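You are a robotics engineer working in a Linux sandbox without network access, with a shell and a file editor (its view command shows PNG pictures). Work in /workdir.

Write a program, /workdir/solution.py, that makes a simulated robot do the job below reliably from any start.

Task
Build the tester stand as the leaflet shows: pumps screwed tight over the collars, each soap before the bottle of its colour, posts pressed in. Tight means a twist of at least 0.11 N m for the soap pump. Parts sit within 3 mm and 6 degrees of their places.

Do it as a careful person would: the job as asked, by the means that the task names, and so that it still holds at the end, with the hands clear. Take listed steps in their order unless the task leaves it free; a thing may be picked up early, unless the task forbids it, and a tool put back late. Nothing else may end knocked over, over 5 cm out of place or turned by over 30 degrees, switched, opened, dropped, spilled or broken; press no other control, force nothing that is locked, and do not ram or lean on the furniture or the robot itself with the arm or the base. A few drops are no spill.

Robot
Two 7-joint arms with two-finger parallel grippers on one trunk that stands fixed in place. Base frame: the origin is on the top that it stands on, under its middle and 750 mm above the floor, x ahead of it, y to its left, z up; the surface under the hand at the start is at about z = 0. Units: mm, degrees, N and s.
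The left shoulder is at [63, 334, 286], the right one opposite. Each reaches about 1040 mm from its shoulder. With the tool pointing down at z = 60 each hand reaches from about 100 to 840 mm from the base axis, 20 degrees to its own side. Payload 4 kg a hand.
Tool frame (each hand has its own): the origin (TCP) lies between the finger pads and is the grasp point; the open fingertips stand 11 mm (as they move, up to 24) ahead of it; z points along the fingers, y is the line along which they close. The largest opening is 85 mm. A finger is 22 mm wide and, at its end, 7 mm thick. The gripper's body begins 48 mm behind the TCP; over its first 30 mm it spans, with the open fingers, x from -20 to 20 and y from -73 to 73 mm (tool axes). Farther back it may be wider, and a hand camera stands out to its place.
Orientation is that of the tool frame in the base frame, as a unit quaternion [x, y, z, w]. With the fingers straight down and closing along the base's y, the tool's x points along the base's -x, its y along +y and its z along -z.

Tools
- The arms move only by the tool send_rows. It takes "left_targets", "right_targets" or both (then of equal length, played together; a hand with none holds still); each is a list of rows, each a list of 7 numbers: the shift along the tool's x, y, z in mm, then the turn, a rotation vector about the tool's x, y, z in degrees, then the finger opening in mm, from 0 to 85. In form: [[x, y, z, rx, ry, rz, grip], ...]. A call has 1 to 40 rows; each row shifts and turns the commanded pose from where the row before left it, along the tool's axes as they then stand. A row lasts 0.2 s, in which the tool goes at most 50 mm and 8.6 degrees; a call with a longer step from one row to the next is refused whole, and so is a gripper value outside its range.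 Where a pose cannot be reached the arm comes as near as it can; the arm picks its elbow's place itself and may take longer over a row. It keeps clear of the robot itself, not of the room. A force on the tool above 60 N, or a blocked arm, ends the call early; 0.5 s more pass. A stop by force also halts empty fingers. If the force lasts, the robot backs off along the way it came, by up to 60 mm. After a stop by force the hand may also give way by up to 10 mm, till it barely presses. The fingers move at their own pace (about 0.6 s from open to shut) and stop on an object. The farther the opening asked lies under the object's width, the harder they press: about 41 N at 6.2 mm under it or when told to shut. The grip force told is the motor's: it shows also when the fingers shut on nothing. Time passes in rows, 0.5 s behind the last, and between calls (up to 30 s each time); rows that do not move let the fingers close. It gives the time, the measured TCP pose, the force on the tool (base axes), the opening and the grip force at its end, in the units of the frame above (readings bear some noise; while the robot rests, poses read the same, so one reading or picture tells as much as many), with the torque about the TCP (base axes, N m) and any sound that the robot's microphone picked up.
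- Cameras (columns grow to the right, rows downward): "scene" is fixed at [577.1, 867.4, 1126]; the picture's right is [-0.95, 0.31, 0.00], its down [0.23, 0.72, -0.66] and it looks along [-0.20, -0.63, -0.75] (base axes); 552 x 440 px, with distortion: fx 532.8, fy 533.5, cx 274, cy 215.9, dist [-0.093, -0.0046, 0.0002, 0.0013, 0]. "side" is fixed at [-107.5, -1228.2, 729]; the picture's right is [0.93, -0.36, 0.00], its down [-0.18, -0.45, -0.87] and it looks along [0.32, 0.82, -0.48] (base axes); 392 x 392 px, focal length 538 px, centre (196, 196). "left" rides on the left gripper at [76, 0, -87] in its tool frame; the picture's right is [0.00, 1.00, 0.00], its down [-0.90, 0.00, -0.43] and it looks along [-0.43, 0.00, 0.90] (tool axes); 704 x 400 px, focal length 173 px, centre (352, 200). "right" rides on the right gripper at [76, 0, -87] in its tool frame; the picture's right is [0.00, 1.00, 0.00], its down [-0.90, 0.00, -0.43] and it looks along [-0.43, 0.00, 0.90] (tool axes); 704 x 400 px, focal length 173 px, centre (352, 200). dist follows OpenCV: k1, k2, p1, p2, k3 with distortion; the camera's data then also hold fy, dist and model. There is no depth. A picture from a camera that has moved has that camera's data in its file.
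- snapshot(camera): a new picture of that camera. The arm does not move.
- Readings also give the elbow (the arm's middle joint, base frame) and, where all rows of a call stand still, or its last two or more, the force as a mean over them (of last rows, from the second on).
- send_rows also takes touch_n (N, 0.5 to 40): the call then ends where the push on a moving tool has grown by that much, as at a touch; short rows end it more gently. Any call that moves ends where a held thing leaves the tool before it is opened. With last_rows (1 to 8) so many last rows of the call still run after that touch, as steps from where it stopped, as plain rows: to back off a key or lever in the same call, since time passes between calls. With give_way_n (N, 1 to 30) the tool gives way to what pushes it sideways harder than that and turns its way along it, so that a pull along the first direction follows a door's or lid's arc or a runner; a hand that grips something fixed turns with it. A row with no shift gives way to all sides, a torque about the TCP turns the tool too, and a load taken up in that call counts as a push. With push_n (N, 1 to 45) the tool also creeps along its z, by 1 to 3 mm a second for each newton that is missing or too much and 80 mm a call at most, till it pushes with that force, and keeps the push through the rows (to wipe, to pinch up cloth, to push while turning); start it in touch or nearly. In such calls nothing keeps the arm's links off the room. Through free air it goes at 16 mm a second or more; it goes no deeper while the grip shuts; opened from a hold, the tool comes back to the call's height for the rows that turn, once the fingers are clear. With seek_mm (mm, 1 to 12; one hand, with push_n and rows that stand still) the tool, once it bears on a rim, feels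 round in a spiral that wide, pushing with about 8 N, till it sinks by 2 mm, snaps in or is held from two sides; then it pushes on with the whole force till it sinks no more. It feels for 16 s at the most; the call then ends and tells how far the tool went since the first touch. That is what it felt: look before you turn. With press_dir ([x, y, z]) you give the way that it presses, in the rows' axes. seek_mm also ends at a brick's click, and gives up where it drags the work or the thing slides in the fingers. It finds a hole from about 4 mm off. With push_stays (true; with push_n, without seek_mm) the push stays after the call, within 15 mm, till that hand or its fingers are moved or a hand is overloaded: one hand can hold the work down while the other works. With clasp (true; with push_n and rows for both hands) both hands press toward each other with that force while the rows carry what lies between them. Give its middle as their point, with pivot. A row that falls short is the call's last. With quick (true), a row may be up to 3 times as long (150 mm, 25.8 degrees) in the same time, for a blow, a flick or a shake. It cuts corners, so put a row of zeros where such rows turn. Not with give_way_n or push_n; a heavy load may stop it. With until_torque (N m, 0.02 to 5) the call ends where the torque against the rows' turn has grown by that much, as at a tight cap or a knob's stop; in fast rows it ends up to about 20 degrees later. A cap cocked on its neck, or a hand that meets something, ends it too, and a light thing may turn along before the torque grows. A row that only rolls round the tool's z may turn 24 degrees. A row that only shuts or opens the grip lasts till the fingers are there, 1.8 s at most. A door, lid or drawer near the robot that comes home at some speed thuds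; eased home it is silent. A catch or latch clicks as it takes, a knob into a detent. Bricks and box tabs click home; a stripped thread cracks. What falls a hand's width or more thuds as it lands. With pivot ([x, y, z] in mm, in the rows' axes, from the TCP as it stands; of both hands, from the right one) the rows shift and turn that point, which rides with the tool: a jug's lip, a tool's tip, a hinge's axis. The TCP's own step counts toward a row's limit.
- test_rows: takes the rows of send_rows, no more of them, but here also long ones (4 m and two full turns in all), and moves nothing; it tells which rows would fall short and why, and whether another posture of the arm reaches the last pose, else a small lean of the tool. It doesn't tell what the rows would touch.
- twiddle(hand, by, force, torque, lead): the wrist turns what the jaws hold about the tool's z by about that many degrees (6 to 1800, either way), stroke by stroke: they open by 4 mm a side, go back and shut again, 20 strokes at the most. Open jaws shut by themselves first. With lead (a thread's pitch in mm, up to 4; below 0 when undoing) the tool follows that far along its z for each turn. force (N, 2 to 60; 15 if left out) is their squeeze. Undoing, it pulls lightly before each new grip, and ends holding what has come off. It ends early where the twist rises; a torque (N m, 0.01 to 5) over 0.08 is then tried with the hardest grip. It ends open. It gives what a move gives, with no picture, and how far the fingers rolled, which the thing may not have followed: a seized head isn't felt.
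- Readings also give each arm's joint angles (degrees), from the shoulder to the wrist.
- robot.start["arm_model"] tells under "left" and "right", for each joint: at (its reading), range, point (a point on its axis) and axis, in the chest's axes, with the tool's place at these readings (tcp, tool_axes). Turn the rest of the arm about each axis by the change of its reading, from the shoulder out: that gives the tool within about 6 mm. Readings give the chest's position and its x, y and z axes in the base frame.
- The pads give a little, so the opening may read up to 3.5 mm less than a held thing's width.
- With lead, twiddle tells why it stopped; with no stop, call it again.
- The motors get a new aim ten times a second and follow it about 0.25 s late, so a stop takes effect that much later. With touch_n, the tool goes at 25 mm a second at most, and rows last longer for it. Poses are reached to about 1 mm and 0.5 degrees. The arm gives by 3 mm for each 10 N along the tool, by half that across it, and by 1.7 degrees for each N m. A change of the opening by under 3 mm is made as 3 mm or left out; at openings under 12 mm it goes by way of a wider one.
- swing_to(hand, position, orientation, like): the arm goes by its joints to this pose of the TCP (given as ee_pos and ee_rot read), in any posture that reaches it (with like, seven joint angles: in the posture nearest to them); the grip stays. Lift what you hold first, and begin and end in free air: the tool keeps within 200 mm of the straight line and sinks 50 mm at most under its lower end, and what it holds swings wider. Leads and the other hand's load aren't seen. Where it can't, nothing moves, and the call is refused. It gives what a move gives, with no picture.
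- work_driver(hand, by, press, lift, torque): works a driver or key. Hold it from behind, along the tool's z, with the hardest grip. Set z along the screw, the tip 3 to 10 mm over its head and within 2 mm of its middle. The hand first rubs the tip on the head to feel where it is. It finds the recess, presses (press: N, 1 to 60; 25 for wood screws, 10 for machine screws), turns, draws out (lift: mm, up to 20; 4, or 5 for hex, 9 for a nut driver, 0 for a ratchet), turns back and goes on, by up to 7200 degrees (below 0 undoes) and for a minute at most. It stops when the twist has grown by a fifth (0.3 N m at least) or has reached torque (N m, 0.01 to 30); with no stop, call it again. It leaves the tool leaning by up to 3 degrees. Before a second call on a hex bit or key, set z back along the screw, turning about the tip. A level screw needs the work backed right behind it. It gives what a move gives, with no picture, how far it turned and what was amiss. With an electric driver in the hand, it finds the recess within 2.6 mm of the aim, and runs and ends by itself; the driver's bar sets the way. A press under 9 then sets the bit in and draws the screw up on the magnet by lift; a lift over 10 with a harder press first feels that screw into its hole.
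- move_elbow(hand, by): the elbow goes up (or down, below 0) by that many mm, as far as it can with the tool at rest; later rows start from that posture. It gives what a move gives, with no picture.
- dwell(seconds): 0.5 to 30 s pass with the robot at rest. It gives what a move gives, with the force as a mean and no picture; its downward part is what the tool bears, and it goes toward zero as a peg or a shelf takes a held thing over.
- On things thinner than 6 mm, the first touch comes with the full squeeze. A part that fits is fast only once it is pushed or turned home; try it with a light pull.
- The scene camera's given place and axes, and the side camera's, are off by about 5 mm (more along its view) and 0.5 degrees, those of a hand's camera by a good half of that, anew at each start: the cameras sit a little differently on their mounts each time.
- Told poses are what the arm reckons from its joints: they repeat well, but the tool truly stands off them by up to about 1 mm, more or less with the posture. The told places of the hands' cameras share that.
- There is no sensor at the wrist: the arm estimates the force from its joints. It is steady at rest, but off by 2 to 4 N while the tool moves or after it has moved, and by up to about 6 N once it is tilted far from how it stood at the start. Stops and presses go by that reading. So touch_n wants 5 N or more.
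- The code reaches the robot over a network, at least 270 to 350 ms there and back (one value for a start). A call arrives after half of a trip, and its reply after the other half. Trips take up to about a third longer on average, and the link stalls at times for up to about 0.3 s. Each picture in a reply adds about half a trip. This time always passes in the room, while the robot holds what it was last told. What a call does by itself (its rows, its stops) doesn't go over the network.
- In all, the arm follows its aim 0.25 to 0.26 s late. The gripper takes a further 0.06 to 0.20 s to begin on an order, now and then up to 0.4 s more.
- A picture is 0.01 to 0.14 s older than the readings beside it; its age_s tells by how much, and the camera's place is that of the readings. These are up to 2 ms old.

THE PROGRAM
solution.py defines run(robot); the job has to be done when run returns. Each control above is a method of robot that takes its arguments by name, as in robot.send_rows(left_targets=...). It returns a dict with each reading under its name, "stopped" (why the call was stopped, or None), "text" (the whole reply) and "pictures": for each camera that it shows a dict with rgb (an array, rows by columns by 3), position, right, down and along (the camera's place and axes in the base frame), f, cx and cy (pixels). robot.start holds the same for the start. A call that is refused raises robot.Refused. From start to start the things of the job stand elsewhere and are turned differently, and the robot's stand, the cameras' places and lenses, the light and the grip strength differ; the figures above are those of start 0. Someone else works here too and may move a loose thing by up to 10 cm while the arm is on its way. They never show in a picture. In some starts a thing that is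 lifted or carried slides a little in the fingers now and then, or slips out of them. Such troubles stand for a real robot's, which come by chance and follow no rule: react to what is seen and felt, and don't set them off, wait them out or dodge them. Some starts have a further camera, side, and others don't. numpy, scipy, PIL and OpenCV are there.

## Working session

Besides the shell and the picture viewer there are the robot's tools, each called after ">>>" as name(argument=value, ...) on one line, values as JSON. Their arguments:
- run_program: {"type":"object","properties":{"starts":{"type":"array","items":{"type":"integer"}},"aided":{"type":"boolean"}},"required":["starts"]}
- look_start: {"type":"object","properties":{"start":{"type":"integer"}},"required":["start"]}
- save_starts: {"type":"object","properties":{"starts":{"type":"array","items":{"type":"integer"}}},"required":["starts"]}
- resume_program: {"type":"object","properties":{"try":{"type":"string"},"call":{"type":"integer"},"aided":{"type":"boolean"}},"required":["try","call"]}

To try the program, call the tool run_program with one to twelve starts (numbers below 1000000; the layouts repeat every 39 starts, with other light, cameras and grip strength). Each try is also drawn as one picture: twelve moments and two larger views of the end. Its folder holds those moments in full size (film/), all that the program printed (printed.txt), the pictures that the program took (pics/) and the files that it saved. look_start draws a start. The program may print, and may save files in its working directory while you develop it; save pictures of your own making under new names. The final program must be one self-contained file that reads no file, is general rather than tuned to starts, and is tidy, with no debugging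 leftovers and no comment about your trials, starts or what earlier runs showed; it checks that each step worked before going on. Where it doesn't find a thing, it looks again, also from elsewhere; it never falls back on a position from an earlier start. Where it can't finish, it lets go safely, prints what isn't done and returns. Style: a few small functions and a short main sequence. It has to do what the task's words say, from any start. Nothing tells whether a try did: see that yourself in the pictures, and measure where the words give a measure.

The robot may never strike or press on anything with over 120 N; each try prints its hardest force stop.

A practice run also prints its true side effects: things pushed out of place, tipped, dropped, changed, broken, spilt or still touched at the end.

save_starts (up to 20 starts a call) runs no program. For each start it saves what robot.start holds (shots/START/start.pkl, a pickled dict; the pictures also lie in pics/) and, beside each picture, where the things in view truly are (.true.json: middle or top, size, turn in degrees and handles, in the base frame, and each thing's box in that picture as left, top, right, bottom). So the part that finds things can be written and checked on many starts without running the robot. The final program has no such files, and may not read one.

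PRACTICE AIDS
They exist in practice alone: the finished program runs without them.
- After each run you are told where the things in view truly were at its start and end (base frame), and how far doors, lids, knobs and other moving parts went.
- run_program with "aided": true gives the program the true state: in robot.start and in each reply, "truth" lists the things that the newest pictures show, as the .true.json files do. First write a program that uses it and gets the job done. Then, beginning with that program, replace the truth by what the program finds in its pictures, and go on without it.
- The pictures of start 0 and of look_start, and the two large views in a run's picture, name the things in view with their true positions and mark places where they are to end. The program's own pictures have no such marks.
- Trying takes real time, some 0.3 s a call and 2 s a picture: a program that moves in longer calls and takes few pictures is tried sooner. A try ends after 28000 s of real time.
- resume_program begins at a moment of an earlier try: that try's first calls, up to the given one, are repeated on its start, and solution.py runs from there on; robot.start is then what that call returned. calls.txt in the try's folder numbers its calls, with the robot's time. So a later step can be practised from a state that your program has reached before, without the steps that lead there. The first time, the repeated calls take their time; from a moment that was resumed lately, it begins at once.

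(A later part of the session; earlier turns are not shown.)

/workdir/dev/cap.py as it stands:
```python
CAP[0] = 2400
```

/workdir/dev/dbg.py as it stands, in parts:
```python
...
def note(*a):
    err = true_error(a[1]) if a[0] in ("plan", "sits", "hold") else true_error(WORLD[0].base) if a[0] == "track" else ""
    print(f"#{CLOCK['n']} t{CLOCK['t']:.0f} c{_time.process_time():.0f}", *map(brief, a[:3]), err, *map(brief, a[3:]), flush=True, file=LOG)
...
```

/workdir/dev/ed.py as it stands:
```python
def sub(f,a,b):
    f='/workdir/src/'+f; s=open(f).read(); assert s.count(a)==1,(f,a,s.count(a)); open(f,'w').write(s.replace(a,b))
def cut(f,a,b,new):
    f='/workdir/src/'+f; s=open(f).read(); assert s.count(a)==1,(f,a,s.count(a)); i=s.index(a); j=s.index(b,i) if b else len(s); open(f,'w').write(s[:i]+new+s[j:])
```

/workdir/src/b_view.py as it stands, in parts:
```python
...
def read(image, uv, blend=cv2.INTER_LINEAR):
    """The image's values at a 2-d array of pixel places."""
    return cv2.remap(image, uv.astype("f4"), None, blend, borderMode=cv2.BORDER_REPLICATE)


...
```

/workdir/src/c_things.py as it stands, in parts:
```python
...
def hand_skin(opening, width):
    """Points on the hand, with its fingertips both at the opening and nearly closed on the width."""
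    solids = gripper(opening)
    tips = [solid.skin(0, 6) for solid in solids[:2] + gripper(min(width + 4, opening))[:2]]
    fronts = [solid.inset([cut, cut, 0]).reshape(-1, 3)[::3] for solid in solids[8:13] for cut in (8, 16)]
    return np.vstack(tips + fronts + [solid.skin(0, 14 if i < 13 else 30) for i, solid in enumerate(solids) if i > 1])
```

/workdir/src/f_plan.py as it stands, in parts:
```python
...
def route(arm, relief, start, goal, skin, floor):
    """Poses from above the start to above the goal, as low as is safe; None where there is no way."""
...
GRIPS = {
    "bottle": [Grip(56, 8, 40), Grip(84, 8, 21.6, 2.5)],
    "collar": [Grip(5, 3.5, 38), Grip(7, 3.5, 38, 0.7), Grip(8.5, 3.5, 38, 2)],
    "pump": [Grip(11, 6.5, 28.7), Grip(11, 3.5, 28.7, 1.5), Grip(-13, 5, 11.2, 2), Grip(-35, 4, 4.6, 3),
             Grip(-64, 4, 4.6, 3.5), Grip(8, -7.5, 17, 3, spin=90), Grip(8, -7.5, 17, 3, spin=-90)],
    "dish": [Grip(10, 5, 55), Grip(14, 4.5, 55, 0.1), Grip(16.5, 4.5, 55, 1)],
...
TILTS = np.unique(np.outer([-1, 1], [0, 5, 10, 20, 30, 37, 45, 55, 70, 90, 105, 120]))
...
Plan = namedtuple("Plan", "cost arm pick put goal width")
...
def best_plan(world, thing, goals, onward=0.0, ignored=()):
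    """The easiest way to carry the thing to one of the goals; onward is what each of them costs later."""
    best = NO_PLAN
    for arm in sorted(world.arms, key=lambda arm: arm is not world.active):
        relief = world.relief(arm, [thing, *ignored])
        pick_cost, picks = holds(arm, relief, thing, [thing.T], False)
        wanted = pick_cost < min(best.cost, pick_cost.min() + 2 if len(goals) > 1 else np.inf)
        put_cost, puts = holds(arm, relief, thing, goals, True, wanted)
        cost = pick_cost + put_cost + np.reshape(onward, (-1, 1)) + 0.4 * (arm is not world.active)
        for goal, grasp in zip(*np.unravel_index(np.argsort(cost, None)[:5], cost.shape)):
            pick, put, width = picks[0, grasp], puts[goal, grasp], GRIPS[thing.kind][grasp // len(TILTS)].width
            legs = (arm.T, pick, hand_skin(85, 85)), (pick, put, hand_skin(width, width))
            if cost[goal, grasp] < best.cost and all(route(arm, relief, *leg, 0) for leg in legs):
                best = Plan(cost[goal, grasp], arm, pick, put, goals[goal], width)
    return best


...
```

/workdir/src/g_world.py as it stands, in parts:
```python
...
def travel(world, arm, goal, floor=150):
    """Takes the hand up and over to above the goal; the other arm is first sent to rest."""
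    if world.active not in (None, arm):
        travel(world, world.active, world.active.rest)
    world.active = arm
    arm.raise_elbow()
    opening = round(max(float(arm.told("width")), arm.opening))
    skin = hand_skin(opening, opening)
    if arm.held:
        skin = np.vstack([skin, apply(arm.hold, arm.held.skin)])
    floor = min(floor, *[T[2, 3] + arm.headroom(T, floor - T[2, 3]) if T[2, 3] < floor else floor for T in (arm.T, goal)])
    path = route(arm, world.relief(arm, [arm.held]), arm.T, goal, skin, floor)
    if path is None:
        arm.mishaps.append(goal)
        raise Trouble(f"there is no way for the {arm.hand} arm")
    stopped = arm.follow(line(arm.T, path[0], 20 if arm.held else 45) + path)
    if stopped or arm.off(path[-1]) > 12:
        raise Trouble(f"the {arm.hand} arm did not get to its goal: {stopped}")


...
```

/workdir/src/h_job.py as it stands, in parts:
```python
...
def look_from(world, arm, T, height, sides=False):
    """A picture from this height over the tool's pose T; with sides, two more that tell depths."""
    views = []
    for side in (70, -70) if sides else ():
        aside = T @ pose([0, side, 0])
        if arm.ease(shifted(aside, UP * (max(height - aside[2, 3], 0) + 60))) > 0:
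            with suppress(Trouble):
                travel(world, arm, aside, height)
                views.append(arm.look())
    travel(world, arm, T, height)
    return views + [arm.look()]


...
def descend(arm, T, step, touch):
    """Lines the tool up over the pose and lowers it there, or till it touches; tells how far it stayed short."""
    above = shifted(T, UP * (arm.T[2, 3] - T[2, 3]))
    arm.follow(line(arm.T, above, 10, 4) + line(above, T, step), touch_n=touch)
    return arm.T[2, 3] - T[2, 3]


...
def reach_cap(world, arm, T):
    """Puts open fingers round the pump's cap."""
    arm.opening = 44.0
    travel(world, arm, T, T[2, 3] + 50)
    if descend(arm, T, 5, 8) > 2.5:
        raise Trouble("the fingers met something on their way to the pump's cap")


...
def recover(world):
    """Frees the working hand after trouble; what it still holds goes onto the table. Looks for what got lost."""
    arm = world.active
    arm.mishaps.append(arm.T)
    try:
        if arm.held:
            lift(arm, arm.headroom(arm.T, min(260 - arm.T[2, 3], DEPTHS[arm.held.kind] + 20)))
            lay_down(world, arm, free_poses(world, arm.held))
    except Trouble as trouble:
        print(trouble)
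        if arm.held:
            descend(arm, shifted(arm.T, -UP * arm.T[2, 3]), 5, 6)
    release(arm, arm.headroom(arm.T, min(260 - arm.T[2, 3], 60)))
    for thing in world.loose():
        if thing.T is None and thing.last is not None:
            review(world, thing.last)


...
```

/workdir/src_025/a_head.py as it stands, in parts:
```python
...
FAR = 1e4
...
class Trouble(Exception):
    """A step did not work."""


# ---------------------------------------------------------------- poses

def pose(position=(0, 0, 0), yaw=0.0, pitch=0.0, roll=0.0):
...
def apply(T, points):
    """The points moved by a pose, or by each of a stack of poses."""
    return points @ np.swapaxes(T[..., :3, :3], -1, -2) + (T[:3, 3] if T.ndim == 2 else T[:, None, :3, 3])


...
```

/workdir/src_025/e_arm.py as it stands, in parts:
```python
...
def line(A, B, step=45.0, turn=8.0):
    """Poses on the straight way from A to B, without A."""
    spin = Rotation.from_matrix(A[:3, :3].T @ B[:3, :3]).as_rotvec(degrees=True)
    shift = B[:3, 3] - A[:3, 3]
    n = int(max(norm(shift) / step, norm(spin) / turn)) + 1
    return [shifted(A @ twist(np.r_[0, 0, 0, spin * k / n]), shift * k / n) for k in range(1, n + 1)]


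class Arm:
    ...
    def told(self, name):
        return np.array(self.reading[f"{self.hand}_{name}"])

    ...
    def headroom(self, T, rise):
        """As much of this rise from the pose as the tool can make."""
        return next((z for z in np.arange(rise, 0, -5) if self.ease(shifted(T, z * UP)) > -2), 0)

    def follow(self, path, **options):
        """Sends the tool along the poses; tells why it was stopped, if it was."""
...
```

```bash
cd /workdir; cat > /tmp/e.py <<'E'
exec(open('/workdir/dev/ed.py').read())
cut('f_plan.py','        for goal, grasp in zip(*np.unravel_index','    return best\n','''        for grasp in np.argsort(cost.min(0))[:8]:
            pick, width = picks[0, grasp], GRIPS[thing.kind][grasp // len(TILTS)].width
            skin = hand_skin(width + 10, width)
            if cost[:, grasp].min() < best.cost and route(arm, relief, arm.T, pick, skin, 0):
                for goal in np.argsort(cost[:, grasp])[:3]:
                    if cost[goal, grasp] < best.cost and route(arm, relief, pick, puts[goal, grasp], skin, 0):
                        best = Plan(cost[goal, grasp], arm, pick, puts[goal, grasp], goals[goal], width)
''')
cut('g_world.py','    opening = round(max(float(arm.told("width")), arm.opening))','    stopped = arm.follow(line(arm.T, path[0]','''    floor = min(floor, *[T[2, 3] + arm.headroom(T, max(floor - T[2, 3], 0)) for T in (arm.T, goal) if T[2, 3] < floor],
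                FAR)
    relief = world.relief(arm, [arm.held])
    for opening in [round(arm.width)] if arm.held else [round(arm.opening), 48, 14]:
        load = [apply(arm.hold, arm.held.skin)] if arm.held else []
        path = route(arm, relief, arm.T, goal, np.vstack([hand_skin(opening, opening), *load]), floor)
        if path:
            break
    else:
        arm.mishaps.append(goal)
        raise Trouble(f"there is no way for the {arm.hand} arm")
    arm.opening = min(arm.opening, opening)
''')
sub('g_world.py','''    floor = min(floor, *[T[2, 3] + arm.headroom(T, max(floor - T[2, 3], 0)) for T in (arm.T, goal) if T[2, 3] < floor],
                FAR)
''','''    floor = min([floor] + [T[2, 3] + arm.headroom(T, floor - T[2, 3]) for T in (arm.T, goal) if T[2, 3] < floor])
''')
sub('h_job.py','''    travel(world, arm, T, T[2, 3] + 50)
    if descend(arm, T, 5, 8)''','''    travel(world, arm, T, T[2, 3] + 50)
    arm.opening = 44.0
    if descend(arm, T, 5, 8)''')
E
python3 /tmp/e.py; ./build.sh dev/dbg.py dev/cap.py; python3 dev/feas.py 027s4 & python3 dev/fake.py 026_start5 2>&1 | tail -5; wait
```

```text
1699 solution.py
027s4 cpu 82 left 0 pump@590,162 12.3l w5 h-34 lean27 roll0 put15 relay
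  . STEP pump at [38, 19] [110.6 -135.6 14.4 yaw -45.0 lean 90.0] [5.2] 8.52 None
   no route left [172.0 -98.0 112.4 yaw 135.0 lean 20.0] [73.0 -197.0 30.4 yaw 135.0 lean 20.0] [ 69.6  43.   -0.   84.5  -8.7  71.1 159.5] [ 81.7  57.9  -0.   68.9 -12.6  69.9 149.4]
   no route left [172.0 -98.0 112.4 yaw 135.0 lean 20.0] [73.0 -197.0 30.4 yaw 135.0 lean 20.0] [ 69.6  43.   -0.   84.5  -8.7  71.1 159.5] [ 81.7  57.9  -0.   68.9 -12.6  69.9 149.4]
   no route left [172.0 -98.0 112.4 yaw 135.0 lean 20.0] [73.0 -197.0 30.4 yaw 135.0 lean 20.0] [ 69.6  43.   -0.   84.5  -8.7  71.1 159.5] [ 81.7  57.9  -0.   68.9 -12.6  69.9 149.4]
026_start5 not done [] cpu 105 robot 1127 calls 357
```

```bash
cd /workdir; cat > /tmp/e.py <<'E'
exec(open('/workdir/dev/ed.py').read())
sub('h_job.py','''            except Trouble as trouble:
                print(f"{step}: {trouble}")
                note("TROUBLE", step, trouble)
''','''            except FAULTS as trouble:
                print(f"{step}: {trouble}")
                note("TROUBLE", step, trouble, "" if isinstance(trouble, Trouble) else "BUG " + __import__("traceback").format_exc())
''')
sub('h_job.py','''                with suppress(Trouble):
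                    recover(world)''','''                with suppress(*FAULTS):
                    recover(world)''')
sub('h_job.py','''    except Trouble as trouble:
        print(trouble)
    print("not done''','''    except FAULTS as trouble:
        print(trouble)
    print("not done''')
sub('a_head.py','''    """A step did not work."""
''','''    """A step did not work."""


FAULTS = (Trouble, ValueError, IndexError, cv2.error)  # a picture that shows nothing useful may also upset a fit
''')
E
python3 /tmp/e.py; ./build.sh dev/dbg.py dev/cap.py
```

```text
1702 solution.py
```

>>> run_program(starts=[0,1,3,4,5,10,12,15,22,23,28,29], aided=true)

```text
start 0: the program ran to its end; ended at 2107 s after 659 calls; force stops 0; side effects: none; picture: runs/028_start0/film.png
truly, at the start (base frame, mm): tester stand base middle [328.0, -116.0, 18.0], turned 84.0 degrees; ginger tester bottle middle [191.0, 422.0, 46.0], turned 128.0 degrees; tester collar middle [256.0, 334.0, 5.0], turned -77.0 degrees; soap dish middle [154.0, -68.0, 9.0], turned -102.0 degrees; round ginger soap middle [284.0, -424.0, 11.0], turned 176.0 degrees; lotus tester bottle middle [326.0, 163.0, 46.0], turned -105.0 degrees; tester collar middle [149.0, 81.0, 5.0], turned 65.0 degrees; soap dish middle [336.0, -519.0, 9.0], turned -158.0 degrees; round lotus soap middle [536.0, -341.0, 11.0], turned -17.0 degrees; seaweed tester bottle middle [180.0, 147.0, 46.0], turned 87.0 degrees; tester collar middle [60.0, 194.0, 5.0], turned 10.0 degrees; soap dish middle [233.0, -349.0, 9.0], turned -27.0 degrees; round seaweed soap middle [223.0, -513.0, 11.0], turned -66.0 degrees; scent strip holder middle [421.0, -459.0, 37.0], turned 32.0 degrees; hand care sign middle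 [465.0, -370.0, 36.0], turned -90.0 degrees; soap pump middle [232.0, 266.0, 12.0], turned -37.0 degrees
truly, at the end (base frame, mm): tester stand base middle [352.0, -117.0, 18.0], turned 84.0 degrees; ginger tester bottle middle [322.0, -220.0, 58.0], turned 174.0 degrees; tester collar middle [337.0, -77.0, 87.0], turned -36.0 degrees; soap dish middle [403.0, -230.0, 21.0], turned -104.0 degrees; round ginger soap middle [403.0, -230.0, 28.0], turned -154.0 degrees; lotus tester bottle middle [329.0, -149.0, 58.0], turned -96.0 degrees; tester collar middle [322.0, -220.0, 87.0], turned 9.0 degrees; soap dish middle [418.0, -86.0, 21.0], turned -43.0 degrees; round lotus soap middle [410.0, -157.0, 28.0], turned 1.0 degrees; seaweed tester bottle middle [337.0, -78.0, 58.0], turned 175.0 degrees; tester collar middle [329.0, -150.0, 87.0], turned 98.0 degrees; soap dish middle [410.0, -158.0, 21.0], turned 8.0 degrees; round seaweed soap middle [418.0, -86.0, 28.0], turned 7.0 degrees; scent strip holder middle [345.0, -4.0, 49.0], turned 48.0 degrees; hand care sign middle [273.0, -109.0, 167.0], turned 84.0 degrees; soap pump middle [317.0, -219.0, 76.0], turned -100.0 degrees
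pump at [38, 19]: there is no way for the right arm
pump at [38, 19]: there is no way for the right arm
pump at [38, 19]: the right arm did not get to its goal: None
pump at [38, 19]: no hand gets at the pump
not done: []
{'t': 2107.1, 'n': 659, 'pics': 144} 202

start 1: the program ran to its end; ended at 2410 s after 726 calls; force stops 0; side effects: none; picture: runs/028_start1/film.png
truly, at the start (base frame, mm): tester stand base middle [350.0, 0.0, 18.0], turned -90.0 degrees; ginger tester bottle middle [557.0, 480.0, 46.0], turned -53.0 degrees; tester collar middle [285.0, 304.0, 5.0], turned 107.0 degrees; soap dish middle [129.0, 69.0, 9.0], turned -65.0 degrees; round ginger soap middle [385.0, -338.0, 11.0], turned -109.0 degrees; lotus tester bottle middle [130.0, 160.0, 46.0], turned 17.0 degrees; tester collar middle [203.0, 154.0, 5.0], turned 106.0 degrees; soap dish middle [312.0, -393.0, 9.0], turned 11.0 degrees; round lotus soap middle [194.0, -365.0, 11.0], turned 32.0 degrees; seaweed tester bottle middle [231.0, 467.0, 46.0], turned 52.0 degrees; tester collar middle [300.0, 370.0, 5.0], turned 126.0 degrees; soap dish middle [109.0, -470.0, 9.0], turned -136.0 degrees; round seaweed soap middle [632.0, -253.0, 11.0], turned -99.0 degrees; scent strip holder middle [238.0, -209.0, 37.0], turned 22.0 degrees; hand care sign middle [465.0, -320.0, 36.0], turned -90.0 degrees; soap pump middle [295.0, 536.0, 17.0], turned 167.0 degrees
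truly, at the end (base frame, mm): tester stand base middle [344.0, -3.0, 18.0], turned -92.0 degrees; ginger tester bottle middle [366.0, 103.0, 58.0], turned -1.0 degrees; tester collar middle [366.0, 103.0, 87.0], turned -124.0 degrees; soap dish middle [284.0, 105.0, 21.0], turned -12.0 degrees; round ginger soap middle [385.0, -338.0, 11.0], turned -109.0 degrees; lotus tester bottle middle [364.0, 31.0, 58.0], turned 88.0 degrees; tester collar middle [364.0, 31.0, 87.0], turned 31.0 degrees; soap dish middle [282.0, 34.0, 21.0], turned 144.0 degrees; round lotus soap middle [194.0, -365.0, 11.0], turned 32.0 degrees; seaweed tester bottle middle [293.0, -38.0, 47.0], turned -115.0 degrees; tester collar middle [263.0, -23.0, 37.0], turned 65.0 degrees; soap dish middle [139.0, 5.0, 9.0], turned 38.0 degrees; round seaweed soap middle [632.0, -253.0, 11.0], turned -99.0 degrees; scent strip holder middle [238.0, -209.0, 37.0], turned 22.0 degrees; hand care sign middle [465.0, -320.0, 36.0], turned -90.0 degrees; soap pump middle [273.0, -24.0, 43.0], turned 39.0 degrees
pump at [-106, 19]: the pump does not go into its place
pump at [38, 19]: the pump is not on its bottle
pump at [38, 19]: the pump does not go into its place
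there is no room for the pump
pump at [38, 19]: no hand gets at the pump
pump at [38, 19]: no hand gets at the pump
dish at [38, -62]: the dish does not come up
dish at [38, -62]: the dish does not come up
time up
{'t': 2409.3, 'n': 726, 'pics': 202} 324

start 3: the program ran to its end; ended at 2012 s after 644 calls; force stops 0; side effects: none; picture: runs/028_start3/film.png
truly, at the start (base frame, mm): tester stand base middle [397.0, -350.0, 18.0], turned -93.0 degrees; ginger tester bottle middle [153.0, 4.0, 46.0], turned -84.0 degrees; tester collar middle [121.0, -124.0, 5.0], turned -9.0 degrees; soap dish middle [223.0, -310.0, 9.0], turned 141.0 degrees; round ginger soap middle [402.0, -723.0, 11.0], turned 172.0 degrees; lotus tester bottle middle [649.0, -106.0, 46.0], turned 75.0 degrees; tester collar middle [217.0, 92.0, 5.0], turned -14.0 degrees; soap dish middle [169.0, -738.0, 9.0], turned 94.0 degrees; round lotus soap middle [128.0, -608.0, 11.0], turned 137.0 degrees; seaweed tester bottle middle [375.0, -116.0, 46.0], turned 16.0 degrees; tester collar middle [271.0, -118.0, 5.0], turned 104.0 degrees; soap dish middle [387.0, -618.0, 9.0], turned 169.0 degrees; round seaweed soap middle [170.0, -427.0, 11.0], turned 122.0 degrees; scent strip holder middle [279.0, -581.0, 37.0], turned -173.0 degrees; hand care sign middle [504.0, -663.0, 36.0], turned -90.0 degrees; soap pump middle [556.0, 154.0, 12.0], turned 2.0 degrees
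truly, at the end (base frame, mm): tester stand base middle [397.0, -350.0, 18.0], turned -93.0 degrees; ginger tester bottle middle [421.0, -245.0, 58.0], turned 177.0 degrees; tester collar middle [413.0, -388.0, 87.0], turned -71.0 degrees; soap dish middle [336.0, -312.0, 21.0], turned -178.0 degrees; round ginger soap middle [341.0, -239.0, 28.0], turned -113.0 degrees; lotus tester bottle middle [418.0, -317.0, 58.0], turned -2.0 degrees; tester collar middle [421.0, -245.0, 87.0], turned 0.0 degrees; soap dish middle [341.0, -240.0, 21.0], turned -150.0 degrees; round lotus soap middle [338.0, -312.0, 28.0], turned -151.0 degrees; seaweed tester bottle middle [413.0, -389.0, 58.0], turned -2.0 degrees; tester collar middle [418.0, -317.0, 87.0], turned 75.0 degrees; soap dish middle [332.0, -384.0, 21.0], turned -159.0 degrees; round seaweed soap middle [330.0, -382.0, 28.0], turned -151.0 degrees; scent strip holder middle [409.0, -463.0, 49.0], turned -149.0 degrees; hand care sign middle [476.0, -352.0, 167.0], turned 87.0 degrees; soap pump middle [416.0, -393.0, 76.0], turned 35.0 degrees
not done: []
{'t': 2011.8, 'n': 644, 'pics': 145} 169

start 4: the program ran to its end; ended at 1960 s after 628 calls; force stops 0; side effects: none; picture: runs/028_start4/film.png
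truly, at the start (base frame, mm): tester stand base middle [335.0, 87.0, 18.0], turned -133.0 degrees; ginger tester bottle middle [600.0, 359.0, 46.0], turned 29.0 degrees; tester collar middle [631.0, 443.0, 5.0], turned 13.0 degrees; soap dish middle [-2.0, 206.0, 9.0], turned -55.0 degrees; round ginger soap middle [69.0, 138.0, 11.0], turned -20.0 degrees; lotus tester bottle middle [239.0, 389.0, 46.0], turned 166.0 degrees; tester collar middle [205.0, 306.0, 5.0], turned 77.0 degrees; soap dish middle [-69.0, -198.0, 9.0], turned 12.0 degrees; round lotus soap middle [178.0, -246.0, 11.0], turned 39.0 degrees; seaweed tester bottle middle [447.0, 319.0, 46.0], turned -71.0 degrees; tester collar middle [371.0, 346.0, 5.0], turned -113.0 degrees; soap dish middle [-101.0, 55.0, 9.0], turned -120.0 degrees; round seaweed soap middle [149.0, 193.0, 11.0], turned -93.0 degrees; scent strip holder middle [111.0, -19.0, 37.0], turned -38.0 degrees; hand care sign middle [142.0, -138.0, 36.0], turned -156.0 degrees; soap pump middle [604.0, 161.0, 10.0], turned -67.0 degrees
truly, at the end (base frame, mm): tester stand base middle [335.0, 87.0, 18.0], turned -133.0 degrees; ginger tester bottle middle [422.0, 152.0, 58.0], turned -42.0 degrees; tester collar middle [421.0, 152.0, 87.0], turned -16.0 degrees; soap dish middle [313.0, 156.0, 21.0], turned 92.0 degrees; round ginger soap middle [363.0, 208.0, 28.0], turned 39.0 degrees; lotus tester bottle middle [372.0, 99.0, 58.0], turned -132.0 degrees; tester collar middle [323.0, 47.0, 87.0], turned 154.0 degrees; soap dish middle [362.0, 207.0, 21.0], turned -54.0 degrees; round lotus soap middle [311.0, 156.0, 28.0], turned 179.0 degrees; seaweed tester bottle middle [323.0, 47.0, 58.0], turned -133.0 degrees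; tester collar middle [373.0, 99.0, 87.0], turned -132.0 degrees; soap dish middle [264.0, 104.0, 21.0], turned 107.0 degrees; round seaweed soap middle [265.0, 102.0, 28.0], turned -121.0 degrees; scent strip holder middle [273.0, -7.0, 49.0], turned -10.0 degrees; hand care sign middle [393.0, 34.0, 167.0], turned -133.0 degrees; soap pump middle [610.0, 160.0, 9.0], turned -74.0 degrees
pump at [38, 19]: no hand gets at the pump
pump at [38, 19]: no hand gets at the pump
pump at [38, 19]: the left arm did not get to its goal: None
the left arm did not get to its goal: None
pump at [38, 19]: no hand gets at the pump
pump at [38, 19]: no hand gets at the pump
pump at [38, 19]: no hand gets at the pump
pump at [38, 19]: no hand gets at the pump
pump at [38, 19]: no hand gets at the pump
pump at [38, 19]: no hand gets at the pump
not done: [pump at [38, 19]]
{'t': 1959.6, 'n': 628, 'pics': 170} 384

start 5: the program ran to its end; ended at 2412 s after 745 calls; force stops 0; side effects: lane ticket olive tipped; lane flag tipped; lane orange was pushed out of place; lane ticket olive was pushed out of place; lane olive was pushed out of place; lanes leaflet was pushed out of place; picture: runs/028_start5/film.png
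truly, at the start (base frame, mm): tester stand base middle [350.0, -100.0, 18.0], turned -90.0 degrees; ginger tester bottle middle [151.0, 64.0, 46.0], turned 168.0 degrees; tester collar middle [354.0, 109.0, 5.0], turned 130.0 degrees; soap dish middle [145.0, -242.0, 9.0], turned -70.0 degrees; round ginger soap middle [372.0, -356.0, 11.0], turned -107.0 degrees; lotus tester bottle middle [307.0, 249.0, 46.0], turned -5.0 degrees; tester collar middle [373.0, 313.0, 5.0], turned -117.0 degrees; soap dish middle [293.0, -500.0, 9.0], turned -121.0 degrees; round lotus soap middle [243.0, -332.0, 11.0], turned 114.0 degrees; seaweed tester bottle middle [534.0, 263.0, 46.0], turned 164.0 degrees; tester collar middle [132.0, 148.0, 5.0], turned 60.0 degrees; soap dish middle [209.0, -504.0, 9.0], turned 180.0 degrees; round seaweed soap middle [610.0, -403.0, 11.0], turned 120.0 degrees; scent strip holder middle [181.0, -77.0, 37.0], turned 0.0 degrees; hand care sign middle [465.0, -420.0, 36.0], turned -90.0 degrees; soap pump middle [575.0, 138.0, 10.0], turned 32.0 degrees
truly, at the end (base frame, mm): tester stand base middle [343.0, -100.0, 18.0], turned -89.0 degrees; ginger tester bottle middle [359.0, 6.0, 58.0], turned -178.0 degrees; tester collar middle [359.0, 6.0, 87.0], turned 126.0 degrees; soap dish middle [278.0, 5.0, 21.0], turned 151.0 degrees; round ginger soap middle [278.0, 2.0, 28.0], turned 17.0 degrees; lotus tester bottle middle [362.0, -66.0, 58.0], turned -89.0 degrees; tester collar middle [362.0, -65.0, 87.0], turned -163.0 degrees; soap dish middle [280.0, -68.0, 21.0], turned 155.0 degrees; round lotus soap middle [279.0, -67.0, 28.0], turned 135.0 degrees; seaweed tester bottle middle [363.0, -137.0, 58.0], turned -179.0 degrees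; tester collar middle [363.0, -137.0, 87.0], turned 125.0 degrees; soap dish middle [281.0, -139.0, 21.0], turned 12.0 degrees; round seaweed soap middle [281.0, -141.0, 28.0], turned -10.0 degrees; scent strip holder middle [365.0, -211.0, 49.0], turned -12.0 degrees; hand care sign middle [452.0, -446.0, 36.0], turned -84.0 degrees; soap pump middle [361.0, -133.0, 87.0], turned -164.0 degrees
pump at [38, 19]: the base is not where it was
pump at [38, 19]: the pump is not on its bottle
dish at [-106, -62]: the dish does not come up
post at [-100, 79]: the post is not where it was
post at [-100, 79]: no hand gets at the post
post at [-100, 79]: no hand gets at the post
post at [-100, 79]: no hand gets at the post
post at [-100, 79]: the pump is not where it was
post at [-100, 79]: no hand gets at the post
post at [-100, 79]: the post is not where it was
time up
{'t': 2411.5, 'n': 745, 'pics': 217} 430

start 10: the program ran to its end; ended at 1806 s after 650 calls; force stops 0; side effects: none; picture: runs/028_start10/film.png
truly, at the start (base frame, mm): tester stand base middle [429.0, 79.0, 18.0], turned -90.0 degrees; ginger tester bottle middle [695.0, 553.0, 46.0], turned 135.0 degrees; tester collar middle [215.0, 332.0, 5.0], turned -105.0 degrees; soap dish middle [149.0, -167.0, 9.0], turned -48.0 degrees; round ginger soap middle [369.0, -254.0, 11.0], turned -176.0 degrees; lotus tester bottle middle [183.0, 413.0, 46.0], turned -142.0 degrees; tester collar middle [225.0, 146.0, 5.0], turned -148.0 degrees; soap dish middle [174.0, -25.0, 9.0], turned -98.0 degrees; round lotus soap middle [245.0, -166.0, 11.0], turned -27.0 degrees; seaweed tester bottle middle [182.0, 230.0, 46.0], turned 83.0 degrees; tester collar middle [387.0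, 342.0, 5.0], turned 163.0 degrees; soap dish middle [374.0, -334.0, 9.0], turned -4.0 degrees; round seaweed soap middle [404.0, -178.0, 11.0], turned -73.0 degrees; scent strip holder middle [586.0, -158.0, 37.0], turned -96.0 degrees; hand care sign middle [481.0, -221.0, 36.0], turned -88.0 degrees; soap pump middle [192.0, 334.0, 13.0], turned 74.0 degrees
truly, at the end (base frame, mm): tester stand base middle [425.0, 79.0, 18.0], turned -89.0 degrees; ginger tester bottle middle [707.0, 479.0, 20.0], turned 160.0 degrees; tester collar middle [215.0, 332.0, 5.0], turned -105.0 degrees; soap dish middle [363.0, 111.0, 21.0], turned -163.0 degrees; round ginger soap middle [362.0, 184.0, 28.0], turned 147.0 degrees; lotus tester bottle middle [444.0, 113.0, 58.0], turned 92.0 degrees; tester collar middle [444.0, 113.0, 87.0], turned -121.0 degrees; soap dish middle [361.0, 183.0, 21.0], turned -79.0 degrees; round lotus soap middle [363.0, 111.0, 28.0], turned -42.0 degrees; seaweed tester bottle middle [445.0, 41.0, 58.0], turned 93.0 degrees; tester collar middle [444.0, 41.0, 87.0], turned 151.0 degrees; soap dish middle [364.0, 39.0, 21.0], turned 123.0 degrees; round seaweed soap middle [364.0, 39.0, 28.0], turned -81.0 degrees; scent strip holder middle [447.0, -32.0, 49.0], turned 33.0 degrees; hand care sign middle [505.0, 80.0, 167.0], turned -89.0 degrees; soap pump middle [192.0, 334.0, 13.0], turned 74.0 degrees
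yellow bottle at [-106, 19]: the yellow bottle slipped out of the fingers
yellow bottle at [-106, 19]: no hand gets at the yellow bottle
yellow bottle at [-106, 19]: no hand gets at the yellow bottle
yellow bottle at [-106, 19]: no hand gets at the yellow bottle
yellow bottle at [-106, 19]: no hand gets at the yellow bottle
yellow bottle at [-106, 19]: no hand gets at the yellow bottle
yellow bottle at [-106, 19]: no hand gets at the yellow bottle
yellow bottle at [-106, 19]: no hand gets at the yellow bottle
yellow bottle at [-106, 19]: no hand gets at the yellow bottle
sign at [0, 79]: the sign slipped out of the fingers
not done: [yellow bottle at [-106, 19], collar at [-106, 19], pump at [-106, 19]]
{'t': 1805.9, 'n': 650, 'pics': 183} 197

start 12: the program ran to its end; ended at 2373 s after 766 calls; force stops 0; side effects: none; picture: runs/028_start12/film.png
truly, at the start (base frame, mm): tester stand base middle [250.0, -31.0, 18.0], turned 76.0 degrees; ginger tester bottle middle [594.0, 488.0, 46.0], turned 18.0 degrees; tester collar middle [236.0, 206.0, 5.0], turned -4.0 degrees; soap dish middle [203.0, -434.0, 9.0], turned 87.0 degrees; round ginger soap middle [449.0, -344.0, 11.0], turned 20.0 degrees; lotus tester bottle middle [429.0, 150.0, 46.0], turned -90.0 degrees; tester collar middle [324.0, 371.0, 5.0], turned -162.0 degrees; soap dish middle [293.0, -315.0, 9.0], turned -120.0 degrees; round lotus soap middle [387.0, -453.0, 11.0], turned -90.0 degrees; seaweed tester bottle middle [408.0, 218.0, 46.0], turned 81.0 degrees; tester collar middle [620.0, 342.0, 5.0], turned 154.0 degrees; soap dish middle [315.0, -509.0, 9.0], turned 102.0 degrees; round seaweed soap middle [403.0, -249.0, 11.0], turned 93.0 degrees; scent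 strip holder middle [426.0, -152.0, 37.0], turned -11.0 degrees; hand care sign middle [515.0, -320.0, 36.0], turned -90.0 degrees; soap pump middle [462.0, 320.0, 12.0], turned -17.0 degrees
truly, at the end (base frame, mm): tester stand base middle [265.0, -33.0, 18.0], turned 76.0 degrees; ginger tester bottle middle [221.0, -131.0, 58.0], turned -103.0 degrees; tester collar middle [237.0, -62.0, 87.0], turned 96.0 degrees; soap dish middle [336.0, -12.0, 21.0], turned 158.0 degrees; round ginger soap middle [300.0, -151.0, 28.0], turned 20.0 degrees; lotus tester bottle middle [238.0, -62.0, 58.0], turned -104.0 degrees; tester collar middle [220.0, -132.0, 87.0], turned 115.0 degrees; soap dish middle [317.0, -82.0, 21.0], turned 132.0 degrees; round lotus soap middle [318.0, -83.0, 28.0], turned -89.0 degrees; seaweed tester bottle middle [251.0, -6.0, 69.0], turned 76.0 degrees; tester collar middle [246.0, -19.0, 95.0], turned 137.0 degrees; soap dish middle [300.0, -151.0, 21.0], turned 147.0 degrees; round seaweed soap middle [336.0, -12.0, 28.0], turned 90.0 degrees; scent strip holder middle [274.0, 81.0, 49.0], turned 25.0 degrees; hand care sign middle [188.0, -13.0, 167.0], turned 76.0 degrees; soap pump middle [243.0, -17.0, 89.0], turned -68.0 degrees
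pump at [38, 19]: the base is not where it was
pump at [38, 19]: the pump is not on its bottle
pump at [38, 19]: the fingers met something on their way to the pump
pump at [38, 19]: the pump is not where it was
pump at [38, 19]: the pump does not go into its place
there is no room for the pump
pump at [38, 19]: the pump is not where it was
pump at [38, 19]: the pump is not where it was
dish at [38, -62]: the fingers did not get hold of the dish
not done: [pump at [38, 19]]
{'t': 2372.7, 'n': 766, 'pics': 204} 301

start 15: the program ran to its end; ended at 2016 s after 644 calls; force stops 0; side effects: none; picture: runs/028_start15/film.png
truly, at the start (base frame, mm): tester stand base middle [350.0, -115.0, 18.0], turned -87.0 degrees; ginger tester bottle middle [228.0, 117.0, 46.0], turned -110.0 degrees; tester collar middle [174.0, -25.0, 5.0], turned -179.0 degrees; soap dish middle [68.0, -138.0, 9.0], turned 137.0 degrees; round ginger soap middle [335.0, -379.0, 11.0], turned 55.0 degrees; lotus tester bottle middle [100.0, 206.0, 46.0], turned 106.0 degrees; tester collar middle [153.0, 100.0, 5.0], turned 165.0 degrees; soap dish middle [451.0, -399.0, 9.0], turned -7.0 degrees; round lotus soap middle [329.0, -563.0, 11.0], turned 2.0 degrees; seaweed tester bottle middle [273.0, 228.0, 46.0], turned -4.0 degrees; tester collar middle [181.0, 206.0, 5.0], turned -36.0 degrees; soap dish middle [126.0, -426.0, 9.0], turned -109.0 degrees; round seaweed soap middle [240.0, -364.0, 11.0], turned 140.0 degrees; scent strip holder middle [382.0, -488.0, 37.0], turned -54.0 degrees; hand care sign middle [534.0, -425.0, 36.0], turned -90.0 degrees; soap pump middle [294.0, 264.0, 13.0], turned 177.0 degrees
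truly, at the end (base frame, mm): tester stand base middle [348.0, -113.0, 18.0], turned -86.0 degrees; ginger tester bottle middle [359.0, -6.0, 58.0], turned -174.0 degrees; tester collar middle [369.0, -149.0, 87.0], turned -177.0 degrees; soap dish middle [278.0, -12.0, 21.0], turned 61.0 degrees; round ginger soap middle [279.0, -11.0, 28.0], turned 113.0 degrees; lotus tester bottle middle [365.0, -78.0, 58.0], turned -174.0 degrees; tester collar middle [360.0, -5.0, 87.0], turned -149.0 degrees; soap dish middle [284.0, -83.0, 21.0], turned -153.0 degrees; round lotus soap middle [285.0, -84.0, 28.0], turned 125.0 degrees; seaweed tester bottle middle [370.0, -150.0, 58.0], turned 5.0 degrees; tester collar middle [364.0, -77.0, 87.0], turned -38.0 degrees; soap dish middle [289.0, -155.0, 21.0], turned 80.0 degrees; round seaweed soap middle [288.0, -156.0, 28.0], turned 175.0 degrees; scent strip holder middle [376.0, -223.0, 49.0], turned -14.0 degrees; hand care sign middle [427.0, -107.0, 167.0], turned -86.0 degrees; soap pump middle [369.0, -79.0, 76.0], turned 75.0 degrees
not done: []
{'t': 2015.6, 'n': 644, 'pics': 146} 181

start 22: the program ran to its end; ended at 2108 s after 681 calls; force stops 0; side effects: none; picture: runs/028_start22/film.png
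truly, at the start (base frame, mm): tester stand base middle [417.0, -64.0, 18.0], turned 94.0 degrees; ginger tester bottle middle [114.0, 109.0, 46.0], turned -136.0 degrees; tester collar middle [172.0, 29.0, 5.0], turned 112.0 degrees; soap dish middle [158.0, -78.0, 9.0], turned 15.0 degrees; round ginger soap middle [341.0, -330.0, 11.0], turned -145.0 degrees; lotus tester bottle middle [354.0, 321.0, 46.0], turned -115.0 degrees; tester collar middle [240.0, -54.0, 5.0], turned 29.0 degrees; soap dish middle [441.0, -476.0, 9.0], turned -3.0 degrees; round lotus soap middle [249.0, -415.0, 11.0], turned -92.0 degrees; seaweed tester bottle middle [339.0, 234.0, 46.0], turned -69.0 degrees; tester collar middle [597.0, 270.0, 5.0], turned -35.0 degrees; soap dish middle [313.0, -530.0, 9.0], turned -150.0 degrees; round seaweed soap middle [468.0, -327.0, 11.0], turned 5.0 degrees; scent strip holder middle [159.0, -293.0, 37.0], turned 154.0 degrees; hand care sign middle [537.0, -402.0, 36.0], turned -94.0 degrees; soap pump middle [296.0, 276.0, 43.0], turned 35.0 degrees
truly, at the end (base frame, mm): tester stand base middle [417.0, -64.0, 18.0], turned 94.0 degrees; ginger tester bottle middle [406.0, -171.0, 58.0], turned -86.0 degrees; tester collar middle [405.0, -171.0, 87.0], turned 110.0 degrees; soap dish middle [477.0, -21.0, 21.0], turned 1.0 degrees; round ginger soap middle [486.0, -165.0, 28.0], turned -140.0 degrees; lotus tester bottle middle [401.0, -99.0, 58.0], turned -85.0 degrees; tester collar middle [401.0, -99.0, 87.0], turned 39.0 degrees; soap dish middle [488.0, -165.0, 21.0], turned -18.0 degrees; round lotus soap middle [481.0, -93.0, 28.0], turned -36.0 degrees; seaweed tester bottle middle [396.0, -28.0, 58.0], turned -175.0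 degrees; tester collar middle [395.0, -27.0, 87.0], turned -152.0 degrees; soap dish middle [482.0, -93.0, 21.0], turned -100.0 degrees; round seaweed soap middle [477.0, -21.0, 28.0], turned 8.0 degrees; scent strip holder middle [390.0, 46.0, 49.0], turned 150.0 degrees; hand care sign middle [338.0, -70.0, 167.0], turned 94.0 degrees; soap pump middle [402.0, -168.0, 76.0], turned -134.0 degrees
pump at [38, 19]: the fingers met something on their way to the pump
pump at [38, 19]: the fingers met something on their way to the pump
pump at [38, 19]: there is no way for the right arm
not done: []
{'t': 2108.1, 'n': 681, 'pics': 158} 211

start 23: the program ran to its end; ended at 2258 s after 751 calls; force stops 0; side effects: none; picture: runs/028_start23/film.png
truly, at the start (base frame, mm): tester stand base middle [424.0, -2.0, 18.0], turned -89.0 degrees; ginger tester bottle middle [208.0, 372.0, 46.0], turned 67.0 degrees; tester collar middle [97.0, 122.0, 5.0], turned -55.0 degrees; soap dish middle [148.0, 19.0, 9.0], turned -118.0 degrees; round ginger soap middle [333.0, -477.0, 11.0], turned 132.0 degrees; lotus tester bottle middle [379.0, 379.0, 46.0], turned 125.0 degrees; tester collar middle [238.0, 64.0, 5.0], turned -102.0 degrees; soap dish middle [129.0, -209.0, 9.0], turned -158.0 degrees; round lotus soap middle [423.0, -338.0, 11.0], turned 116.0 degrees; seaweed tester bottle middle [379.0, 238.0, 46.0], turned -113.0 degrees; tester collar middle [414.0, 309.0, 5.0], turned 14.0 degrees; soap dish middle [186.0, -353.0, 9.0], turned -84.0 degrees; round seaweed soap middle [230.0, -259.0, 11.0], turned 163.0 degrees; scent strip holder middle [182.0, -110.0, 37.0], turned 161.0 degrees; hand care sign middle [529.0, -366.0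, 36.0], turned -108.0 degrees; soap pump middle [268.0, 204.0, 12.0], turned -143.0 degrees
truly, at the end (base frame, mm): tester stand base middle [422.0, -1.0, 18.0], turned -88.0 degrees; ginger tester bottle middle [438.0, 106.0, 58.0], turned 3.0 degrees; tester collar middle [443.0, -39.0, 87.0], turned 31.0 degrees; soap dish middle [356.0, 102.0, 21.0], turned -112.0 degrees; round ginger soap middle [357.0, 102.0, 28.0], turned -122.0 degrees; lotus tester bottle middle [440.0, 33.0, 58.0], turned -178.0 degrees; tester collar middle [439.0, 32.0, 87.0], turned -110.0 degrees; soap dish middle [359.0, 32.0, 21.0], turned 43.0 degrees; round lotus soap middle [358.0, 31.0, 28.0], turned -148.0 degrees; seaweed tester bottle middle [442.0, -38.0, 58.0], turned -87.0 degrees; tester collar middle [438.0, 106.0, 87.0], turned -35.0 degrees; soap dish middle [361.0, -40.0, 21.0], turned 138.0 degrees; round seaweed soap middle [361.0, -40.0, 28.0], turned 92.0 degrees; scent strip holder middle [445.0, -113.0, 49.0], turned 170.0 degrees; hand care sign middle [501.0, 0.0, 167.0], turned 92.0 degrees; soap pump middle [435.0, 109.0, 76.0], turned -135.0 degrees
collar at [38, 19]: the collar slipped out of the fingers
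dish at [-34, -62]: the dish slipped out of the fingers
dish at [-34, -62]: the fingers did not get hold of the dish
not done: []
{'t': 2257.7, 'n': 751, 'pics': 176} 213

start 28: the program ran to its end; ended at 2037 s after 638 calls; force stops 0; side effects: none; picture: runs/028_start28/film.png
truly, at the start (base frame, mm): tester stand base middle [418.0, -152.0, 18.0], turned -91.0 degrees; ginger tester bottle middle [253.0, -101.0, 46.0], turned 8.0 degrees; tester collar middle [698.0, 145.0, 5.0], turned 133.0 degrees; soap dish middle [323.0, -637.0, 9.0], turned 36.0 degrees; round ginger soap middle [277.0, -510.0, 11.0], turned -113.0 degrees; lotus tester bottle middle [164.0, 54.0, 46.0], turned -144.0 degrees; tester collar middle [433.0, 235.0, 5.0], turned -101.0 degrees; soap dish middle [567.0, -537.0, 9.0], turned -154.0 degrees; round lotus soap middle [574.0, -412.0, 11.0], turned 7.0 degrees; seaweed tester bottle middle [113.0, 198.0, 46.0], turned 39.0 degrees; tester collar middle [333.0, 59.0, 5.0], turned -1.0 degrees; soap dish middle [383.0, -544.0, 9.0], turned -154.0 degrees; round seaweed soap middle [398.0, -360.0, 11.0], turned -61.0 degrees; scent strip holder middle [255.0, -219.0, 37.0], turned 10.0 degrees; hand care sign middle [478.0, -456.0, 36.0], turned -94.0 degrees; soap pump middle [338.0, 173.0, 12.0], turned -148.0 degrees
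truly, at the end (base frame, mm): tester stand base middle [418.0, -152.0, 18.0], turned -91.0 degrees; ginger tester bottle middle [438.0, -46.0, 58.0], turned 1.0 degrees; tester collar middle [436.0, -189.0, 87.0], turned -58.0 degrees; soap dish middle [355.0, -189.0, 21.0], turned -74.0 degrees; round ginger soap middle [357.0, -45.0, 28.0], turned -38.0 degrees; lotus tester bottle middle [437.0, -118.0, 58.0], turned -179.0 degrees; tester collar middle [438.0, -117.0, 87.0], turned -88.0 degrees; soap dish middle [357.0, -45.0, 21.0], turned -132.0 degrees; round lotus soap middle [356.0, -117.0, 28.0], turned -50.0 degrees; seaweed tester bottle middle [436.0, -190.0, 58.0], turned -179.0 degrees; tester collar middle [438.0, -45.0, 87.0], turned 32.0 degrees; soap dish middle [355.0, -118.0, 21.0], turned -50.0 degrees; round seaweed soap middle [354.0, -188.0, 28.0], turned -116.0 degrees; scent strip holder middle [436.0, -264.0, 49.0], turned -82.0 degrees; hand care sign middle [497.0, -152.0, 167.0], turned 90.0 degrees; soap pump middle [437.0, -51.0, 76.0], turned -14.0 degrees
pump at [38, 19]: the pump is not where it was
not done: []
{'t': 2036.7, 'n': 638, 'pics': 144} 164

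start 29: the program ran to its end; ended at 1996 s after 635 calls; force stops 0; side effects: none; picture: runs/028_start29/film.png
truly, at the start (base frame, mm): tester stand base middle [405.0, -45.0, 18.0], turned -92.0 degrees; ginger tester bottle middle [592.0, 353.0, 46.0], turned -25.0 degrees; tester collar middle [380.0, 216.0, 5.0], turned -93.0 degrees; soap dish middle [396.0, -352.0, 9.0], turned -64.0 degrees; round ginger soap middle [599.0, -400.0, 11.0], turned -144.0 degrees; lotus tester bottle middle [358.0, 388.0, 46.0], turned 6.0 degrees; tester collar middle [171.0, 221.0, 5.0], turned -164.0 degrees; soap dish middle [394.0, -477.0, 9.0], turned 11.0 degrees; round lotus soap middle [360.0, -258.0, 11.0], turned 54.0 degrees; seaweed tester bottle middle [150.0, 101.0, 46.0], turned -137.0 degrees; tester collar middle [220.0, 392.0, 5.0], turned -112.0 degrees; soap dish middle [306.0, -553.0, 9.0], turned 154.0 degrees; round seaweed soap middle [291.0, -253.0, 11.0], turned 24.0 degrees; scent strip holder middle [164.0, -158.0, 37.0], turned -13.0 degrees; hand care sign middle [522.0, -346.0, 36.0], turned -89.0 degrees; soap pump middle [502.0, 423.0, 68.0], turned -153.0 degrees
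truly, at the end (base frame, mm): tester stand base middle [405.0, -46.0, 18.0], turned -92.0 degrees; ginger tester bottle middle [427.0, 60.0, 58.0], turned 0.0 degrees; tester collar middle [426.0, 59.0, 87.0], turned -53.0 degrees; soap dish middle [344.0, -10.0, 21.0], turned 33.0 degrees; round ginger soap middle [346.0, 61.0, 28.0], turned 122.0 degrees; lotus tester bottle middle [425.0, -12.0, 58.0], turned 0.0 degrees; tester collar middle [425.0, -12.0, 87.0], turned -149.0 degrees; soap dish middle [345.0, 61.0, 21.0], turned 123.0 degrees; round lotus soap middle [345.0, -10.0, 28.0], turned 59.0 degrees; seaweed tester bottle middle [423.0, -84.0, 58.0], turned 179.0 degrees; tester collar middle [422.0, -84.0, 87.0], turned -8.0 degrees; soap dish middle [342.0, -82.0, 21.0], turned -59.0 degrees; round seaweed soap middle [342.0, -82.0, 28.0], turned 25.0 degrees; scent strip holder middle [421.0, -158.0, 49.0], turned -33.0 degrees; hand care sign middle [484.0, -46.0, 167.0], turned 88.0 degrees; soap pump middle [432.0, 60.0, 76.0], turned 86.0 degrees
yellow soap at [-106, -62]: the yellow soap slipped out of the fingers
not done: []
{'t': 1995.9, 'n': 635, 'pics': 147} 172
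```

```bash
cd /workdir
grep -h -E " seat | lag |nozzle| stroke .*twist" runs/028_start3/log.txt | cut -c1-140 | head -50
```

```text
#155 t418 c56 pump 1.00 0.99  0.00 [0.7 -0.1 86.7 yaw -156.2 lean 0.4] nozzle -66.00 -66.24
#162 t452 c56 seat -15.76 -0.30  -1.30 [-0.4  0.7]
#166 t459 c57 pump 0.97 0.99  0.00 [0.1 0.1 86.6 yaw 171.7 lean 0.3] nozzle -99.00 -98.25
#166 t459 c57 lag 16.15 16.25  98.50
#173 t491 c57 seat 32.40 0.10  -0.90 [ 2.1 -2.2]
#177 t498 c58 pump 0.88 0.99  0.00 [0.2 -0.4 86.4 yaw -153.4 lean 0.5] nozzle -63.00 -63.43
#177 t498 c58 lag -2.33 -18.57  98.50
#184 t533 c59 seat -20.90 -0.10  -1.10 [-1.2 -0.9]
#188 t540 c59 pump 0.87 0.99  0.00 [-0.3 -0.3 86.6 yaw 167.9 lean 0.6] nozzle -102.00 -102.12
#188 t540 c59 lag 17.80 20.12  98.50
#195 t573 c60 seat 37.92 0.20  -0.90 [1.5 0.4]
#199 t581 c61 pump 1.00 0.99  0.00 [0.3 0.3 86.6 yaw -152.2 lean 0.4] nozzle -63.00 -62.18
#199 t581 c61 lag -2.11 -19.82  98.50
#206 t615 c62 seat -21.92 0.30  -1.20 [ 2.2 -0.1]
#210 t622 c62 pump 0.99 0.99  0.00 [0.3 0.2 86.4 yaw 168.1 lean 0.9] nozzle -102.00 -101.86
#210 t622 c62 lag 17.79 19.86  98.50
#225 t712 c64 stroke -180.00 150.00  690.00 the twist at the wrist rose to the torque asked for [ 0.4  0.4 -0.8]
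#228 t717 c65 pump 1.00 0.99  0.00 [-0.4 -0.0 81.4 yaw -161.7 lean 0.2] nozzle -72.00 -71.69
#269 t832 c82 pump 0.99 0.99  0.00 [-0.3 -0.4 87.7 yaw 113.4 lean 0.5] nozzle -66.00 -66.61
#276 t866 c83 seat -15.39 0.20  -0.80 [-1.2 -1. ]
#280 t874 c84 pump 1.00 0.99  0.00 [-0.4 0.1 87.5 yaw 83.3 lean 0.1] nozzle -96.00 -96.66
#280 t874 c84 lag 14.66 14.66  98.50
#287 t906 c84 seat 29.33 0.10  -0.90 [ 1.1 -1.8]
#291 t913 c85 pump 0.90 0.99  0.00 [0.4 -0.8 87.5 yaw 116.7 lean 0.1] nozzle -63.00 -63.28
#291 t913 c85 lag -3.96 -18.72  98.50
#298 t947 c85 seat -22.68 -0.10  -2.00 [-0.   0.7]
#302 t954 c86 pump 1.00 0.99  0.00 [0.3 -0.1 87.8 yaw 93.7 lean 0.3] nozzle -87.00 -86.26
#302 t954 c86 lag 0.24 4.26  98.50
#309 t988 c87 seat 4.50 0.00  -0.90 [-0.8 -1.5]
#313 t994 c87 pump 0.95 0.99  0.00 [0.4 0.3 87.2 yaw 83.3 lean 1.2] nozzle -96.00 -96.68
#313 t994 c87 lag 14.96 14.68  98.50
#320 t1013 c88 seat 29.64 5.40  -0.10 [ 0.  -0.9]
#324 t1019 c88 pump 0.88 0.99  0.00 [0.4 -0.1 87.4 yaw 113.7 lean 0.1] nozzle -66.00 -66.27
#324 t1019 c88 lag -0.76 -15.73  98.50
#343 t1124 c90 stroke -180.00 2.00  722.00 the twist at the wrist rose to the torque asked for [ 0.  -0.3 -0. ]
#346 t1129 c91 pump 1.00 0.99  0.00 [-0.3 -0.1 82.4 yaw 107.7 lean 0.1] nozzle -72.00 -72.33
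#388 t1253 c106 pump 0.94 0.99  0.00 [-0.7 0.4 87.5 yaw -134.0 lean 0.5] nozzle 45.00 45.97
#395 t1293 c106 seat -127.97 -1.10  -2.10 [1.8 0.1]
#399 t1301 c107 pump 0.99 0.99  0.00 [0.1 0.5 86.7 yaw 81.8 lean 0.6] nozzle -99.00 -98.17
#399 t1301 c107 lag 16.15 16.17  98.50
#406 t1335 c108 seat 32.32 0.10  -1.30 [ 2.  -0.3]
#410 t1341 c109 pump 0.88 0.99  0.00 [0.2 -0.2 86.7 yaw 114.5 lean 0.2] nozzle -66.00 -65.49
#410 t1341 c109 lag -0.38 -16.51  98.50
#417 t1374 c109 seat -16.89 0.00  -2.70 [0.1 1.3]
#421 t1382 c110 pump 0.99 0.99  0.00 [-0.7 0.2 86.8 yaw 97.9 lean 0.2] nozzle -81.00 -82.11
#421 t1382 c110 lag -0.27 0.11  98.50
#436 t1469 c113 stroke -180.00 42.00  582.00 the twist at the wrist rose to the torque asked for [ 0.4 -0.3  0.9]
#439 t1475 c114 pump 0.97 0.99  0.00 [-0.5 -0.4 82.3 yaw -141.3 lean 0.3] nozzle 39.00 38.66
```

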